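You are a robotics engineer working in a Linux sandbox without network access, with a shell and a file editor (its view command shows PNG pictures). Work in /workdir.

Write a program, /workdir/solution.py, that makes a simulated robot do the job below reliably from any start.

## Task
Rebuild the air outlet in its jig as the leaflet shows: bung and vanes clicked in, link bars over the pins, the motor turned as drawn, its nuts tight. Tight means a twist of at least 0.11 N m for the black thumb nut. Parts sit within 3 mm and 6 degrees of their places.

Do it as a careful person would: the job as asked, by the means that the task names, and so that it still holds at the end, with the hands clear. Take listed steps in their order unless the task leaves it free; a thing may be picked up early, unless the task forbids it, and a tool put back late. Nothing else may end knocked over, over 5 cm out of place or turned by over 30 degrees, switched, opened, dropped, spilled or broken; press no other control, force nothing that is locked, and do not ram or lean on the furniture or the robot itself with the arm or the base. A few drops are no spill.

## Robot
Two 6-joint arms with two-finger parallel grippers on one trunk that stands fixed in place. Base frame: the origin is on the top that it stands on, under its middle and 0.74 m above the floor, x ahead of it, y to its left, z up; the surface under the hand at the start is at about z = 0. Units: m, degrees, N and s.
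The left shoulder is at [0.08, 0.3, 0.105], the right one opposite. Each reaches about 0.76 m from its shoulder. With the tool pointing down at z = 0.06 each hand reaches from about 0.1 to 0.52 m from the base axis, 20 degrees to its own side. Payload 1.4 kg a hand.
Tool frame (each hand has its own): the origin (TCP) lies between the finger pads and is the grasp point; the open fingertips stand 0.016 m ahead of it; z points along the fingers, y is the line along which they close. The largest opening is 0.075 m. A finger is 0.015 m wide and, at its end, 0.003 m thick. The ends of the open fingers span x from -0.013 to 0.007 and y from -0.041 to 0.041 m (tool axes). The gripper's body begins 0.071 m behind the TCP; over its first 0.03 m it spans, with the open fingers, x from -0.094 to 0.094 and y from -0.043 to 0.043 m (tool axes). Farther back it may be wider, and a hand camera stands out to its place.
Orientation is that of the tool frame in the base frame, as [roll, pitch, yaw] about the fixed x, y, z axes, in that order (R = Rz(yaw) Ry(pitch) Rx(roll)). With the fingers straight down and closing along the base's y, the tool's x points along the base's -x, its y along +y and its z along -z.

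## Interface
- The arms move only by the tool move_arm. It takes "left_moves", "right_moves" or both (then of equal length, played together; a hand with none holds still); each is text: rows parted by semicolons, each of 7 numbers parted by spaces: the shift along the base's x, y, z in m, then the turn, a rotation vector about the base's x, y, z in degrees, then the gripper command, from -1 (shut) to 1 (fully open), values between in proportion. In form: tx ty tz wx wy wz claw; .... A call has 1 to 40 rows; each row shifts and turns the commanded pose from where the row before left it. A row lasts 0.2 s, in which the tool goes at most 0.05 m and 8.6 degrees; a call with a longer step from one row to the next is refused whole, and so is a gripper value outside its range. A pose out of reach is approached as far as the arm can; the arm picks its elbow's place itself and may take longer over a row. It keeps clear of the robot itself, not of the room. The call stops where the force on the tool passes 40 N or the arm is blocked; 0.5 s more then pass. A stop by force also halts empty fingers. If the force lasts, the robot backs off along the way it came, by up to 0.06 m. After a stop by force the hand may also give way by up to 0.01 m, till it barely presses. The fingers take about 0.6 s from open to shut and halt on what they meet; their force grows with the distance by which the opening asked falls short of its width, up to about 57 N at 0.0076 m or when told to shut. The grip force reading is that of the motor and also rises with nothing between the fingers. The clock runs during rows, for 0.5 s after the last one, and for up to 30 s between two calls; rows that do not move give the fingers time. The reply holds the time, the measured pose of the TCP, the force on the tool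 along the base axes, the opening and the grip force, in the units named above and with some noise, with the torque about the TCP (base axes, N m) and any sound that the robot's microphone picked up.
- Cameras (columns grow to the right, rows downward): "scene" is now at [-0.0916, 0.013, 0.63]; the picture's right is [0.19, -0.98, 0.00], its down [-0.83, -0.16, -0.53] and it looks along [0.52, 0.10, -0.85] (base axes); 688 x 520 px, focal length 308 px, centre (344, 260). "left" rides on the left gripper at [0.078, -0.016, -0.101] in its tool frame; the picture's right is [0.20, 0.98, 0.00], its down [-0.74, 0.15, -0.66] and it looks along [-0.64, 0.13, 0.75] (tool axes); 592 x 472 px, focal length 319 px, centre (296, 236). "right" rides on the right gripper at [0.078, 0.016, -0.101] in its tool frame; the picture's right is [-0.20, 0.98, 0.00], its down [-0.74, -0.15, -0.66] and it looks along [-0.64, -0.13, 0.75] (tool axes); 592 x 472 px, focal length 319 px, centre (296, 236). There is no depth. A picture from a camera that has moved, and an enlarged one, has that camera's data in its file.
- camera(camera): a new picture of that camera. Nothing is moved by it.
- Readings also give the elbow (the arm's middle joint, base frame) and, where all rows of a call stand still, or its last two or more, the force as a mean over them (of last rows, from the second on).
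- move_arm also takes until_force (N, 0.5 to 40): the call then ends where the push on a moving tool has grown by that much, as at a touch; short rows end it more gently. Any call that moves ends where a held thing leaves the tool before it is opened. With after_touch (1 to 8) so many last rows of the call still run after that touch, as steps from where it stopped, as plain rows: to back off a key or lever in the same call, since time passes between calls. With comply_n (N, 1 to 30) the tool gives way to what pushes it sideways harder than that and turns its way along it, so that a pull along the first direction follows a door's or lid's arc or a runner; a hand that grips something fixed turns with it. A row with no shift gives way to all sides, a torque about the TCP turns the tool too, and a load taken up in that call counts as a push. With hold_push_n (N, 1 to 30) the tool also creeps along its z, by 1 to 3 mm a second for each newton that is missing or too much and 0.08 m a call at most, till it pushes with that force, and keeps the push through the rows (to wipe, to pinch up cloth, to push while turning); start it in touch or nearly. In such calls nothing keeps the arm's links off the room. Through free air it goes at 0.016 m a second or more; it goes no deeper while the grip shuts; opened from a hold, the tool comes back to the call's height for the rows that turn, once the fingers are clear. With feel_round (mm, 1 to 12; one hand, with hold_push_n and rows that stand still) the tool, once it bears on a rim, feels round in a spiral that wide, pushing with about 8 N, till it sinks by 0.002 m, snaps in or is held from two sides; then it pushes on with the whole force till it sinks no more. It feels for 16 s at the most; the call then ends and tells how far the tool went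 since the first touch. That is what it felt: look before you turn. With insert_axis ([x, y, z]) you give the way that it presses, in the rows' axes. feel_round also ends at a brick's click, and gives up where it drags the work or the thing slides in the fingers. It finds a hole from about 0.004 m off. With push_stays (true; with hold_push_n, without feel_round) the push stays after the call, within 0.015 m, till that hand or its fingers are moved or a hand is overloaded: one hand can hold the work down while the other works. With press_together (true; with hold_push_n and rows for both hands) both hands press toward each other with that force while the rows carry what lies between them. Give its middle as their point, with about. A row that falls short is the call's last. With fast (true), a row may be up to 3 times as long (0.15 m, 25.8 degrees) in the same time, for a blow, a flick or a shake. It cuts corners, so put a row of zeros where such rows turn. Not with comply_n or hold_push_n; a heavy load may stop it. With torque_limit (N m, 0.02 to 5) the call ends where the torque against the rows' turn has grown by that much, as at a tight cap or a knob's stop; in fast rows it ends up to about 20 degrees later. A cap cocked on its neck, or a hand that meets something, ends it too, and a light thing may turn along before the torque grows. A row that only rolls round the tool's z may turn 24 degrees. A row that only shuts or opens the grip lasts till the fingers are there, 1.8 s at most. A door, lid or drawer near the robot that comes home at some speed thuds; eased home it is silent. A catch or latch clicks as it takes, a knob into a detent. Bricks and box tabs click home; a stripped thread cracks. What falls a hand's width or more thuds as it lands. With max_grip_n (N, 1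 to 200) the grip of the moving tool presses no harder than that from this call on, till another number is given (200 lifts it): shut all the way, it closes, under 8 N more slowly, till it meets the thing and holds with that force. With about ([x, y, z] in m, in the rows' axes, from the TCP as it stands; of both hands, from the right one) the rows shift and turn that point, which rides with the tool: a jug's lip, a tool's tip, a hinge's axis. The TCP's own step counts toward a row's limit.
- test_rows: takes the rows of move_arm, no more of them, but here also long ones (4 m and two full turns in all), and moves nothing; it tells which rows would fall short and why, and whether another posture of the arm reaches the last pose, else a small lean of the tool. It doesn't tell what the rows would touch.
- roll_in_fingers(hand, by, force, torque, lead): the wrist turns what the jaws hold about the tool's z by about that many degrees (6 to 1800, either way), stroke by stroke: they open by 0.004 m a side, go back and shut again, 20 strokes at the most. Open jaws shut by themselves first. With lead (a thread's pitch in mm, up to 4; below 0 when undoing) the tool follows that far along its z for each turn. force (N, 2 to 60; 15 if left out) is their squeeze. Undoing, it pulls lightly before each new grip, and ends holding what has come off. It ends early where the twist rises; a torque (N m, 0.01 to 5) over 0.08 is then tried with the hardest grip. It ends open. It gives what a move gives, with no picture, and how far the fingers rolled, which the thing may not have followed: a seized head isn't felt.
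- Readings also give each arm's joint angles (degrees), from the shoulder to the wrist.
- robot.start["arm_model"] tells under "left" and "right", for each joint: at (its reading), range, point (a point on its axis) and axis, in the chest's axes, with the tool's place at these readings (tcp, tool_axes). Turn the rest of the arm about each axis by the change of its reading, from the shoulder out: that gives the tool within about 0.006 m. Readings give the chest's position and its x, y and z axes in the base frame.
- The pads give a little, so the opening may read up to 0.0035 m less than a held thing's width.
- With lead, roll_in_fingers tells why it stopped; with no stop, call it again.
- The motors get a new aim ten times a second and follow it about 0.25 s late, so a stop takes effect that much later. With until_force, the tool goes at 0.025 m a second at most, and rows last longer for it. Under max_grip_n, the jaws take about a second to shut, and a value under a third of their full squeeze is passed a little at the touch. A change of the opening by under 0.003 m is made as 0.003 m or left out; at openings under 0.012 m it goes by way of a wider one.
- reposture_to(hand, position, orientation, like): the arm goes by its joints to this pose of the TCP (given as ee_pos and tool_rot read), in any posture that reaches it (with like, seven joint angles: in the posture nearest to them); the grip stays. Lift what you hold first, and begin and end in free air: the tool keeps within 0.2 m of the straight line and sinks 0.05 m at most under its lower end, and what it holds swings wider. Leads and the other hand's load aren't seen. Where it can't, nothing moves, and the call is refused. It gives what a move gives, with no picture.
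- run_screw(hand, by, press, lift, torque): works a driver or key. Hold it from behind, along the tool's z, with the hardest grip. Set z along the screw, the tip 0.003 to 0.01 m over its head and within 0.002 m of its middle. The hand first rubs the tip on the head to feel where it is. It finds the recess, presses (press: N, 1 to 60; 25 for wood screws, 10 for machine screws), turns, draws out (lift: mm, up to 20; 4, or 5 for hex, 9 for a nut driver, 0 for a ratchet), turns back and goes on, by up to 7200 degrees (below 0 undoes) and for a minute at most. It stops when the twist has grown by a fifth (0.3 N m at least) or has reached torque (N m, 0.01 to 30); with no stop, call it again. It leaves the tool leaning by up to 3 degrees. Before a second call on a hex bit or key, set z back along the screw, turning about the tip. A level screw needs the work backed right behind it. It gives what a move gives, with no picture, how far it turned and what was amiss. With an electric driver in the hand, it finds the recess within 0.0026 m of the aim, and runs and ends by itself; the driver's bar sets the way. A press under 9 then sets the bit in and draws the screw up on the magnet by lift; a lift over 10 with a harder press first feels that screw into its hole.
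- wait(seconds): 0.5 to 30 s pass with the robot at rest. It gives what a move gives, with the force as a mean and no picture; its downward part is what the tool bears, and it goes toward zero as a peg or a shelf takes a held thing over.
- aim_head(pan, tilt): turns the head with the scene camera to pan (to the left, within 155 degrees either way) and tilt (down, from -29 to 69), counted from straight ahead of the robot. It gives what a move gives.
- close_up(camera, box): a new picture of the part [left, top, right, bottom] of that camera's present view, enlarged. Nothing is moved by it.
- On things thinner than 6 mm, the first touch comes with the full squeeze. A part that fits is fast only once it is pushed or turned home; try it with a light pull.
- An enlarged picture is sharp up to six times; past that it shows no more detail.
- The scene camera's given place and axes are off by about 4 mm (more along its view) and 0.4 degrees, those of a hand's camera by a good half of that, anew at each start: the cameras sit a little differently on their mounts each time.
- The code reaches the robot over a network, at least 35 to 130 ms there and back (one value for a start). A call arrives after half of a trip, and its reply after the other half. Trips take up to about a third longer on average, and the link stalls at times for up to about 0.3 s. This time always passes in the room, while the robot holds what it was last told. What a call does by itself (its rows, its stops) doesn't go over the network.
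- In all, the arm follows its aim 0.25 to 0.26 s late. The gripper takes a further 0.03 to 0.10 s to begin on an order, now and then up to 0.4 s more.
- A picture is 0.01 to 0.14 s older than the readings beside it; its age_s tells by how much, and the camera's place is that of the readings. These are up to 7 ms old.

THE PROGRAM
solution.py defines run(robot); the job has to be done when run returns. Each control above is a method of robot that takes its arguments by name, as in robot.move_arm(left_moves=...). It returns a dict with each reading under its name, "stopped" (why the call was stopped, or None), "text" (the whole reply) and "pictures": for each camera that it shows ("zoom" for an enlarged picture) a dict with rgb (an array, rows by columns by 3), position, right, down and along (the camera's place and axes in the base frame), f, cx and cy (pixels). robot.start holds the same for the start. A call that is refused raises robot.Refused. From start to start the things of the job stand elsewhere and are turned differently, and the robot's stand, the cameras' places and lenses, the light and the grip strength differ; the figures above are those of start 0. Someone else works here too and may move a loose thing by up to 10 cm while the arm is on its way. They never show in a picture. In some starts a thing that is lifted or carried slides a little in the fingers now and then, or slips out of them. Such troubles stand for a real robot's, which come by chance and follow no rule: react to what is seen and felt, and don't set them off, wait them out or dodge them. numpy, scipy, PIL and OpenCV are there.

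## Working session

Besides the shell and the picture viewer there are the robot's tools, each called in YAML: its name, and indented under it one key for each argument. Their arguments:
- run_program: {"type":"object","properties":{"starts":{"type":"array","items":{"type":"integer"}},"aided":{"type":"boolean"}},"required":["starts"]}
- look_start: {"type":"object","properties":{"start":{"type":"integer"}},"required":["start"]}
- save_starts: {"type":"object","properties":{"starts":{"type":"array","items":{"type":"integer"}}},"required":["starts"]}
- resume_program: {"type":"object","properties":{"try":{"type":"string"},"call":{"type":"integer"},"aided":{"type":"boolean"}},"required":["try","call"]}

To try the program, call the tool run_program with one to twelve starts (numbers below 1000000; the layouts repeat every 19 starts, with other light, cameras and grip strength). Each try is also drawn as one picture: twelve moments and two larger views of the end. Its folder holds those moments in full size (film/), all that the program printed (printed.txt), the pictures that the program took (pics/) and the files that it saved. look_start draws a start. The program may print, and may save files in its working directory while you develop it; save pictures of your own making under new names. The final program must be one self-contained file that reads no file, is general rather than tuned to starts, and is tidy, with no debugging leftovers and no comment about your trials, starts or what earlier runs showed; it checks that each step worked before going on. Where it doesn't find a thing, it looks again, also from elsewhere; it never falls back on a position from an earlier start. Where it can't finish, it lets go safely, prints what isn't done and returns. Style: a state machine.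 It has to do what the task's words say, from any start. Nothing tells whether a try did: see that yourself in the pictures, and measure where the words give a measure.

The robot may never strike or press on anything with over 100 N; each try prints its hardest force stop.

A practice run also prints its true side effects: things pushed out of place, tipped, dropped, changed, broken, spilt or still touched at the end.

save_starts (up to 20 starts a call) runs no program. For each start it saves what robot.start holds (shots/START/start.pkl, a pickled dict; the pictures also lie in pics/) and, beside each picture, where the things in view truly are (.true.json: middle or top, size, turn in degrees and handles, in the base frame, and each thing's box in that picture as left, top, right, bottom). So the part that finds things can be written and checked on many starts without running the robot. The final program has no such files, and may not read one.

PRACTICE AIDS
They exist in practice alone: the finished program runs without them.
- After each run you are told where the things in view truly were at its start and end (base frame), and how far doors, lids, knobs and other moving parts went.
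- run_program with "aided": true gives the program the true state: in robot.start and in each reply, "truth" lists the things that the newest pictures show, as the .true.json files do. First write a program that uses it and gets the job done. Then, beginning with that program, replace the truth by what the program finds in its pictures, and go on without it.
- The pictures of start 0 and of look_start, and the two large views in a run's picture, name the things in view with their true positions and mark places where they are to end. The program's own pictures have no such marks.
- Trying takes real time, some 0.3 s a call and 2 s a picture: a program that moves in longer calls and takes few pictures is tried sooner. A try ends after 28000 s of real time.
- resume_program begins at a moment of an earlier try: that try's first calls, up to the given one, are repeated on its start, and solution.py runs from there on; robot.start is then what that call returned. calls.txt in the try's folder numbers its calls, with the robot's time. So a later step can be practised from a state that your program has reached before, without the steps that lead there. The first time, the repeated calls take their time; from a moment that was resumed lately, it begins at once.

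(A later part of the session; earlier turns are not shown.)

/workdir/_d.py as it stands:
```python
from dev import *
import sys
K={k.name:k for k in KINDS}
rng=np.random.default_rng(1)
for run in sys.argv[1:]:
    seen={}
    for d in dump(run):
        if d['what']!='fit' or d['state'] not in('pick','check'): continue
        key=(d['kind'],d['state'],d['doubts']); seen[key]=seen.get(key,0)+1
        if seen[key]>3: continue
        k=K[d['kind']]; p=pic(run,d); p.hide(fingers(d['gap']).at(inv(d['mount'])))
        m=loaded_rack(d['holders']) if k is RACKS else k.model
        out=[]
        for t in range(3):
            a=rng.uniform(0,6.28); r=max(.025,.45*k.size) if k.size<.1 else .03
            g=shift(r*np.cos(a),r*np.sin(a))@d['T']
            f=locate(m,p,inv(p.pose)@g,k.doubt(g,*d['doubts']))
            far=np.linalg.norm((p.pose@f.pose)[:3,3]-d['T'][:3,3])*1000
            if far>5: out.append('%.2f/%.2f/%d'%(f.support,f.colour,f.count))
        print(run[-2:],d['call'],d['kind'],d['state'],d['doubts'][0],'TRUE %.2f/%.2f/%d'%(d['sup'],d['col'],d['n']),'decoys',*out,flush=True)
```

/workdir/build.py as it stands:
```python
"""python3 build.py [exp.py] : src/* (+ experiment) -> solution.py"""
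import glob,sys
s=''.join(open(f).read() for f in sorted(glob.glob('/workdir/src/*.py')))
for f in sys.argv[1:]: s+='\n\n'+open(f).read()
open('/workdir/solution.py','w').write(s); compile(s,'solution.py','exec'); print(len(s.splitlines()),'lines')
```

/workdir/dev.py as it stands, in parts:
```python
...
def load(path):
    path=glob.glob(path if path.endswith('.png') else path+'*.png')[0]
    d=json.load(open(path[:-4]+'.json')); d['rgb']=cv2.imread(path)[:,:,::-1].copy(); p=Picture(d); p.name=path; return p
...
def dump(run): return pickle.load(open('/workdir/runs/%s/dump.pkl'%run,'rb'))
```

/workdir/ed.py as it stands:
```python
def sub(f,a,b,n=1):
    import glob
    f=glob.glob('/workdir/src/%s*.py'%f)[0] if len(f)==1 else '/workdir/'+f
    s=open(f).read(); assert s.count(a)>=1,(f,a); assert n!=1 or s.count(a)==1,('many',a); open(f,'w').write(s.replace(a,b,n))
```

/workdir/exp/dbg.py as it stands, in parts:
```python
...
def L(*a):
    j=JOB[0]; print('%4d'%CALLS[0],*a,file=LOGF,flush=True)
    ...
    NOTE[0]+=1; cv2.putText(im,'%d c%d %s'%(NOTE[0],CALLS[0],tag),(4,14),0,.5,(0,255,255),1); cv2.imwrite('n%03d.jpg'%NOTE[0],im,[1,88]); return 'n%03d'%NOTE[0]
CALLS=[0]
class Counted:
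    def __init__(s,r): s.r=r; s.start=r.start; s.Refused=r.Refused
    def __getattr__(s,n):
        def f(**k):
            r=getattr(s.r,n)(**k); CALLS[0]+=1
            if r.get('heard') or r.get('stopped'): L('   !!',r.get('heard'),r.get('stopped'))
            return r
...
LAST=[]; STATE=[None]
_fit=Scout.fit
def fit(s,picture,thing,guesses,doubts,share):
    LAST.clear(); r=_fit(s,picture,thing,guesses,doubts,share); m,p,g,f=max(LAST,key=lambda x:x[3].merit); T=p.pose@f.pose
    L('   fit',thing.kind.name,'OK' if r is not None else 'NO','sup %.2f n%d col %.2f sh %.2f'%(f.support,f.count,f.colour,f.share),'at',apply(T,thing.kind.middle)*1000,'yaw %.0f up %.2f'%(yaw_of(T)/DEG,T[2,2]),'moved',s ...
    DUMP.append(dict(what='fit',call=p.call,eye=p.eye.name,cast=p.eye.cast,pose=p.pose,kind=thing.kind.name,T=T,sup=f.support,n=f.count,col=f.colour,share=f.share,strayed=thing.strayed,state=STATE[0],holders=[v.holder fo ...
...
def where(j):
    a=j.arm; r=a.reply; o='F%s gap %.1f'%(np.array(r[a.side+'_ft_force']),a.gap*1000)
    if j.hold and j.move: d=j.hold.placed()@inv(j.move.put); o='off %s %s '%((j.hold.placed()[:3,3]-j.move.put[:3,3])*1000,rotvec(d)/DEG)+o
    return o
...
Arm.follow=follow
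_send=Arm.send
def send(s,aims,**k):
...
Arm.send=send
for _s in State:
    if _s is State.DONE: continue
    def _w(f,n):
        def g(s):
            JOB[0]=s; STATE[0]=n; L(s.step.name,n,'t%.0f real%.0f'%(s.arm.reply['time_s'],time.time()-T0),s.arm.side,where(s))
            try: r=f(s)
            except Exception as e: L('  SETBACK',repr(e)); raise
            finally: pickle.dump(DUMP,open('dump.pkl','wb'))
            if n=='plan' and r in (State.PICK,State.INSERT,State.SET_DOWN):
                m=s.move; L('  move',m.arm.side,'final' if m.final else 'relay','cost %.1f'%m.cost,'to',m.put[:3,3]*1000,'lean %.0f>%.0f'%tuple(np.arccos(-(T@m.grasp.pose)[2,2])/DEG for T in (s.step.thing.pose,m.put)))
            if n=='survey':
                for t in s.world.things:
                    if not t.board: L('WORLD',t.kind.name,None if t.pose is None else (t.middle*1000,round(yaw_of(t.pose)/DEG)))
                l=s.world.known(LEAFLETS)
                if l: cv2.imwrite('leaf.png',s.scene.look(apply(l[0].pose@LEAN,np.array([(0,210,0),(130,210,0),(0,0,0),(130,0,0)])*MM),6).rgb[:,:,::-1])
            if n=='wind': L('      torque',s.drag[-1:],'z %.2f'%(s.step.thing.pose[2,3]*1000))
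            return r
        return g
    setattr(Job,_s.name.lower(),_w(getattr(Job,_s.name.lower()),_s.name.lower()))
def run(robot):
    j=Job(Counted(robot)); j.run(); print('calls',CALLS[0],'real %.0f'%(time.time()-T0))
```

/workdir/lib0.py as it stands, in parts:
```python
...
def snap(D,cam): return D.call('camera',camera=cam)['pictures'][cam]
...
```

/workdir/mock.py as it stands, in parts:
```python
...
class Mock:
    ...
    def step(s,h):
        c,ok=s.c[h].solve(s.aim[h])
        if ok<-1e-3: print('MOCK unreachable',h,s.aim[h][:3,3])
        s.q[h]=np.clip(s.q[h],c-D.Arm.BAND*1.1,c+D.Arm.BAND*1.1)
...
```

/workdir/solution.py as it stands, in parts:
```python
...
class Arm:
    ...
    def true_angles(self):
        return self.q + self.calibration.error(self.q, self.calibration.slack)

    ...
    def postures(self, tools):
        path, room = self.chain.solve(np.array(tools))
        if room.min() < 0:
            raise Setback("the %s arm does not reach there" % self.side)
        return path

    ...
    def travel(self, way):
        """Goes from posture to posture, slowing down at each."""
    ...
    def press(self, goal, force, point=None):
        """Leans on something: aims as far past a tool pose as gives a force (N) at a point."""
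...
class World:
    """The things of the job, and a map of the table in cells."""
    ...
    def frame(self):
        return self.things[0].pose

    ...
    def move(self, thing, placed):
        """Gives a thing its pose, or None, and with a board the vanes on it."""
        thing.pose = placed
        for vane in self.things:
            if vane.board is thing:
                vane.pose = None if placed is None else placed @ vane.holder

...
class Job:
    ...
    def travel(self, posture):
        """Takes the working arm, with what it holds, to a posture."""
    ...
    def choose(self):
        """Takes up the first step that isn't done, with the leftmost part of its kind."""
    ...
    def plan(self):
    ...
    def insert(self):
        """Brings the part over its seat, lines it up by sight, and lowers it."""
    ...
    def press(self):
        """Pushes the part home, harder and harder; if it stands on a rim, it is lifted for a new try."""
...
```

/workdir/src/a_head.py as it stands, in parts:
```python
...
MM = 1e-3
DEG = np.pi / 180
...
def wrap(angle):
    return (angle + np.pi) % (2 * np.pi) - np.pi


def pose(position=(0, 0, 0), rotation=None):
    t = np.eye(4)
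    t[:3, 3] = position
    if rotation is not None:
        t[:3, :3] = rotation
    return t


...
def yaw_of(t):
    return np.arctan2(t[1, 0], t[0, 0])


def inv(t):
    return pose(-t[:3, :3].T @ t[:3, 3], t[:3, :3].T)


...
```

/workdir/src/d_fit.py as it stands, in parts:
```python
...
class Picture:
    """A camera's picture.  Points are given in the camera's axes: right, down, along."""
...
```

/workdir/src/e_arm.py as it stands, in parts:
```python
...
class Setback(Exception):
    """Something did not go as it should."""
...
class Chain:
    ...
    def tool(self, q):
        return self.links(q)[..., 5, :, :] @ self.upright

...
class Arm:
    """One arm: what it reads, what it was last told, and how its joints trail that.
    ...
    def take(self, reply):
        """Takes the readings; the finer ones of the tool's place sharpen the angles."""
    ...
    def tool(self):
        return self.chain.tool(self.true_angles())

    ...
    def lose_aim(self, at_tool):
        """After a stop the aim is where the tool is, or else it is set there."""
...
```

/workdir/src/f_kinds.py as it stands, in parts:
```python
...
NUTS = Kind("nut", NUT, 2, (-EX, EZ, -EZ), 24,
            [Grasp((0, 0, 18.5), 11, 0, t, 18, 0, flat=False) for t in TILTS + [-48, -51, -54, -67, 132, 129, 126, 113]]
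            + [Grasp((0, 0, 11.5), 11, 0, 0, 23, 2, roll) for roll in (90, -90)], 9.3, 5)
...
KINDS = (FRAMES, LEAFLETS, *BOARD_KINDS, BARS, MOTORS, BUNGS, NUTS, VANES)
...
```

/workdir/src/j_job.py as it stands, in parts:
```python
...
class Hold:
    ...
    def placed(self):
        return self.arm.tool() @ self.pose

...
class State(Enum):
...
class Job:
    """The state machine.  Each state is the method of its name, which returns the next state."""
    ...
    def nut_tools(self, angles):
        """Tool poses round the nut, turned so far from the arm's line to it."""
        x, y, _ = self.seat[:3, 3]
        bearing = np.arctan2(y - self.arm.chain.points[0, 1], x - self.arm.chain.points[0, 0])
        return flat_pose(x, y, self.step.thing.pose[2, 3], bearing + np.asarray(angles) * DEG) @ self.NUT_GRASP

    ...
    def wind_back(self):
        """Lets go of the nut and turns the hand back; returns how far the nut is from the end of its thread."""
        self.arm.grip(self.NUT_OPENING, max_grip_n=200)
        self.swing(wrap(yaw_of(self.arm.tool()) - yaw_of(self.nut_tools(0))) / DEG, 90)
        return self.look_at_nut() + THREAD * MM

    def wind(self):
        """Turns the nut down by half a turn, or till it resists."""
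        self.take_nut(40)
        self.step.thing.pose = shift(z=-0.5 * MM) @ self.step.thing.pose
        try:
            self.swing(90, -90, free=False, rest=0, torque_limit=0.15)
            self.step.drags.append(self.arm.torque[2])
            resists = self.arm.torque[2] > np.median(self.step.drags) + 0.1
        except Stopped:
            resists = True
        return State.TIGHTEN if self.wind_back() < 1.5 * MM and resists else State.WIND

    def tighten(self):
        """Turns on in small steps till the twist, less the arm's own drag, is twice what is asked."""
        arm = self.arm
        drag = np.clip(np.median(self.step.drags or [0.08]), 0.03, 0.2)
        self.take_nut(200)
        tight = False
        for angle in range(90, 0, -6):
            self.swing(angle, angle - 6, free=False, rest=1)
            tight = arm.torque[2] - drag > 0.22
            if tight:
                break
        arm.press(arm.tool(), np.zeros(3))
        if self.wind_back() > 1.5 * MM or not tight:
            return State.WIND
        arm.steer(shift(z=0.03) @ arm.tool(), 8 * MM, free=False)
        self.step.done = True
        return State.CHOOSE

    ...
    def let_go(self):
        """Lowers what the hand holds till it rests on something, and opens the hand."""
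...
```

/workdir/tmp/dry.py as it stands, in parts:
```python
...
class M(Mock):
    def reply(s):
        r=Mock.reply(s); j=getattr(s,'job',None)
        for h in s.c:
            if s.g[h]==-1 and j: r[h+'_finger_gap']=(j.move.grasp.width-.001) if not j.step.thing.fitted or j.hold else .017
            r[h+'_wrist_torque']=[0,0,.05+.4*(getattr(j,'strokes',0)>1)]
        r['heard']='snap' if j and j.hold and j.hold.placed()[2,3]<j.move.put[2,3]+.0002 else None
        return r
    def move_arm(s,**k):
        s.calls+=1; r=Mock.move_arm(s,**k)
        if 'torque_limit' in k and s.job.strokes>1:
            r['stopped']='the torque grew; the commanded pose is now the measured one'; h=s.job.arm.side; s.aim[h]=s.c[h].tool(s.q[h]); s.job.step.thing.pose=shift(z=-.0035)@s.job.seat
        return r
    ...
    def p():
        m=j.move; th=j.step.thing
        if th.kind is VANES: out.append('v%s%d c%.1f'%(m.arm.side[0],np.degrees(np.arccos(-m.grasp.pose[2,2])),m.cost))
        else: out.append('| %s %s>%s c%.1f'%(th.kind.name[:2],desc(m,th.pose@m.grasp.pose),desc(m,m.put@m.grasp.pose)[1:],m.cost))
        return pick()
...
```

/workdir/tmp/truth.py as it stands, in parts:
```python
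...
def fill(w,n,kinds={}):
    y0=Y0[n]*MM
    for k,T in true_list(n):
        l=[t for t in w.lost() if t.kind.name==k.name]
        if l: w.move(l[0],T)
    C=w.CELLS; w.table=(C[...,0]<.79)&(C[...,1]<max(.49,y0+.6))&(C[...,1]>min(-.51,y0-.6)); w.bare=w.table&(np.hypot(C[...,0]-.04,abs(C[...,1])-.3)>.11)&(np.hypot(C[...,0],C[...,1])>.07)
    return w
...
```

```bash
cd /workdir; cat > _e.py <<'E'
from ed import sub
sub('j','''        return State.TIGHTEN if self.wind_back() < 1.5 * MM and resists else State.WIND
''','''        self.wind_back()
        return State.TIGHTEN if resists else State.WIND
''')
sub('j','''        if self.wind_back() > 1.5 * MM or not tight:
            return State.WIND
''','''        if self.wind_back() > 2.5 * MM and tight:
            raise Setback("it jams on its thread")
        if not tight:
            return State.WIND
''')
D='exp/dbg.py'
sub(D,'''            r=getattr(s.r,n)(**k); CALLS[0]+=1
''','''            if time.time()-T0>LIMIT[0] or CALLS[0]>1800: raise Cut()
            r=getattr(s.r,n)(**k); CALLS[0]+=1
''')
sub(D,'CALLS=[0]\n','CALLS=[0]; LIMIT=[2700]; SKIP=[True]; SNAP=[None]\nclass Cut(Exception): pass\n')
sub(D,'def fit(s,picture,thing,guesses,doubts,share):\n    LAST.clear(); r=_fit(s,picture,thing,guesses,doubts,share)','def fit(s,picture,thing,guesses,doubts,expected):\n    LAST.clear(); r=_fit(s,picture,thing,guesses,doubts,expected)')
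s=open(D).read()
a=s.index('_send=Arm.send'); b=s.index('for _s in State:')
s=s[:a]+'''_swing=Job.swing
def swing(s,a,b,**k):
    try: _swing(s,a,b,**k)
    finally:
        t=s.arm.tool(); L('      swing %.0f>%.0f'%(a,b),'at %.0f'%(wrap(yaw_of(t)-yaw_of(s.nut_tools(0)))/DEG),'M',s.arm.torque*100,'off',(t-s.nut_tools(0))[:3,3]*1000,where(s))
Job.swing=swing
import io,zlib,base64,copy
class Pk(pickle.Pickler):
    def persistent_id(s,o):
        if isinstance(o,Counted): return ('robot',)
        if isinstance(o,Kind): return ('kind',o.name)
        if isinstance(o,Picture): return ('pic',o.f,o.centre,o.size,o.pose,o.covered)
        if isinstance(o,dict) and 'arm_model' in o: return ('start',o['arm_model'])
        if isinstance(o,dict) and 'pictures' in o: return ('reply',{k:v for k,v in o.items() if k!='pictures'})
        if isinstance(o,type) and globals().get(o.__name__) is o: return ('class',o.__name__)
def snapshot(j):
    b=io.BytesIO(); Pk(b,2).dump(j); open('snap%04d.z'%CALLS[0],'wb').write(zlib.compress(b.getvalue()))
def restore(data,robot):
    class Un(pickle.Unpickler):
        def persistent_load(s,p):
            if p[0]=='robot': return robot
            if p[0]=='kind': return next(k for k in KINDS if k.name==p[1])
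            if p[0]=='class': return globals()[p[1]]
            if p[0]=='start': return dict(arm_model=p[1])
            if p[0]=='reply': return p[1]
            o=Picture.__new__(Picture); o.f,o.centre,o.size,o.pose,o.covered=p[1:]; return o
    return Un(io.BytesIO(zlib.decompress(base64.b64decode(data)))).load()
_finish=Job.finish
def finish(s):
    if SKIP[0] and not s.step.done and s.world.frame is not None:
        print('SKIPPED',s.step.name); L('SKIPPED',s.step.name); s.let_go(); s.step.done=True; s.step.effort=s.step.setbacks=0; return State.CHOOSE
    return _finish(s)
Job.finish=finish
'''+s[b:]
s=s.replace('''            try: r=f(s)
''','''            if n=='choose':
                try: snapshot(s)
                except Exception as e: L('no snapshot',repr(e))
            try: r=f(s)
''').replace('''            finally: pickle.dump(DUMP,open('dump.pkl','wb'))
''','')
s=s.replace('''            if n=='wind': L('      torque',s.drag[-1:],'z %.2f'%(s.step.thing.pose[2,3]*1000))
''','')
a=s.index('def run(robot):')
s=s[:a]+'''def run(robot):
    r=Counted(robot)
    try:
        if SNAP[0]:
            CALLS[0]=SNAP[0][0]; j=restore(SNAP[0][1],r); j.survey=lambda: State.CHOOSE
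        else: j=Job(r)
        j.run()
    except Cut: print('CUT OFF in',j.step.name)
    finally: pickle.dump(DUMP,open('dump.pkl','wb'))
    print('calls',CALLS[0],'real %.0f'%(time.time()-T0))
'''
open(D,'w').write(s)
E
python3 _e.py; rm _e.py _d.py
cat > exp/feel.py <<'E'
# experiment: put errors into some insertions, and try both rim searches
RNG=np.random.default_rng()
_lal2=Job.look_at_load
def lal2(s,*d):
    r=_lal2(s,*d)
    if len(d)==2 and s.step.kind is not NUTS and s.step.setbacks==0 and RNG.random()<.3:
        a=RNG.uniform(0,6.28); e=2.3*MM*np.array([np.cos(a),np.sin(a),0]); h=s.hold; h.pose=inv(s.arm.tool())@pose(e)@h.placed(); L('   ERROR put in: true seat at',e*1000)
    return r
Job.look_at_load=lal2
_feel=Job.feel
def feel(s):
    if RNG.random()<.5 or s.step.kind is NUTS: return _feel(s)
    a=s.arm; L(s.step.name,'feel_round',where(s)); t=a.reply['time_s']
    a.take(s.robot.move_arm(**{a.side+'_moves':'0 0 0 0 0 0 -1;0 0 0 0 0 0 -1'},hold_push_n=5,feel_round=6,insert_axis=[0,0,-1])); L('      ',a.reply['text'][:330].replace('\n',' '),'dt %.1f'%(a.reply['time_s']-t)); L('      ',where(s))
    a.lose_aim(False); L('      ',where(s))
    return State.PRESS
Job.feel=feel
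E
cat > snap.py <<'E'
"""python3 snap.py run call : exp/snap.py, which makes dbg.py resume from a snapshot"""
import sys,base64
d=base64.b64encode(open('/workdir/runs/%s/snap%04d.z'%(sys.argv[1],int(sys.argv[2])),'rb').read()).decode()
open('/workdir/exp/snap.py','w').write('SNAP[0]=(%d,%r)\n'%(int(sys.argv[2]),d))
E
sed -i "s/r\[h+'_wrist_torque'\]=.*/r[h+'_wrist_torque']=[0,0,.05+.4*(j is not None and len(j.step.drags)>1)]/; s/s.job.strokes>1/len(s.job.step.drags)>1/" tmp/dry.py
cp tmp/dry.py _dry.py; timeout 500 python3 _dry.py 13 6 17 2>&1 | tail -12 | cut -c1-600; rm _dry.py
```

```text
The outlet is rebuilt.
13: | bu r(330,-462 l14)>(303,105 l14) c1.1 vl10 c0.5 vl14 c0.7 vl14 c1.0 vl14 c1.4 vr10 c0.5 vr10 c0.4 vr10 c0.4 vr10 c0.5 | li l(297,289 l14)>(335,19 l14) c0.6 | li l(347,285 l4)>(160,-35 l5) c4.0 | li r(160,-44 l5)>(335,-159 l4) c0.8 | mo r(558,-478 l32)>(315,-278 l32) c4.2 | nu r(239,-359 l0)>(160,-46 l0) c4.2 | nu r(160,-53 l38)>(342,-281 l50) c1.7 t15 sim431 calls 237
The outlet is rebuilt.
6: | bu l(182,-194 l14)>(306,210 l14) c2.6 vl10 c0.2 vl10 c0.3 vl10 c0.5 vl14 c0.7 vr14 c0.9 vr10 c0.6 vr10 c0.4 vr10 c0.4 | li l(371,409 l4)>(335,117 l4) c0.2 | li l(321,402 l14)>(335,-48 l14) c1.2 | mo r(153,-382 l7)>(317,-174 l7) c1.8 | nu r(525,-385 l36)>(345,-181 l54) c3.0 | nu r(293,-421 l36)>(282,-170 l54) c1.4 t9 sim463 calls 247
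The outlet is rebuilt.
17: | bu r(547,-195 l14)>(157,-42 l14) c4.7 | bu l(159,-37 l14)>(302,258 l14) c0.3 vl10 c0.1 vl10 c0.1 vl10 c0.2 vl10 c0.3 vr14 c1.4 vr14 c0.9 vr10 c0.5 vr10 c0.3 | li l(198,465 l4)>(335,167 l4) c0.1 | li l(244,446 l14)>(335,1 l14) c0.7 | mo r(349,-219 l15)>(316,-125 l15) c0.9 | nu r(619,-193 l42)>(159,-40 l42) c11.9 | nu l(167,-27 l41)>(336,-123 l48) c3.7 | nu r(310,-406 l14)>(163,-146 l0) c5.5 | nu r(166,-152 l38)>(283,-118 l50) c1.7 t25 sim540 calls 284
```

```bash
cd /workdir; python3 build.py exp/dbg.py exp/feel.py; cat > _t.py <<'E'
import os,sys; sys.path.insert(0,'tmp')
from mock import Mock
import truth
r=Mock(6); os.makedirs('tmp/w',exist_ok=True)
src=open('solution.py').read(); G={'__name__':'x'}
os.chdir('tmp/w'); exec(src,G); os.chdir('/workdir')
c=G['Counted'](r); j=G['Job'](c)
import dev; w=dev.World(); truth.fill(w,6)
for a,b in zip(j.world.things,w.things): a.pose=b.pose
j.world.table,j.world.bare=w.table,w.bare
os.chdir('tmp/w'); G['JOB'][0]=j
j.choose(); j.plan(); G['snapshot'](j)
import base64; d=base64.b64encode(open('snap0000.z','rb').read()); print(len(d))
k=G['restore'](d,c); print(k.step.name,k.move.arm.side,k.world.frame[:3,3],k.step.kind is G['BUNGS'])
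G['JOB'][0]=k; k.arm=k.move.arm; k.arm.travel([k.arm.true_angles(),k.arm.postures(k.step.thing.pose@k.move.grasp.pose)]); k.hold=G['Hold'](k.arm,k.move.grasp,k.step.thing)
k.arm.travel([k.arm.true_angles(),k.arm.postures(G['shift'](z=.01)@k.move.put@k.move.grasp.pose)])
print(G['_feel'](k)); print(k.press()); k.hold=G['Hold'](k.arm,k.move.grasp,k.step.thing); k.let_go()
E
python3 _t.py; tail -5 tmp/w/log.txt | cut -c1-150; rm _t.py
```

```text
2335 lines
20980
drain bung left [0.3 0.  0. ] True
State.PRESS
drain bung: no click was heard
State.RELEASE
  11       press 33 off [  5.8  62.5 -54. ] [17.8 -0.7 -2. ] F[0 0 0] gap 75.0
  12       press 0 off [ -0.2  20.6 -13.2] [ 5.7  0.3 -0.5] F[0 0 0] gap 75.0
  13       steer [-0.1  0.  -0.1] F[0 0 0] gap 75.0
  13 drain bung recover t20 real0 left F[0 0 0] gap 75.0
  14       steer [ 0.8 -0.3  0.1] F[0 0 0] gap 75.0
```

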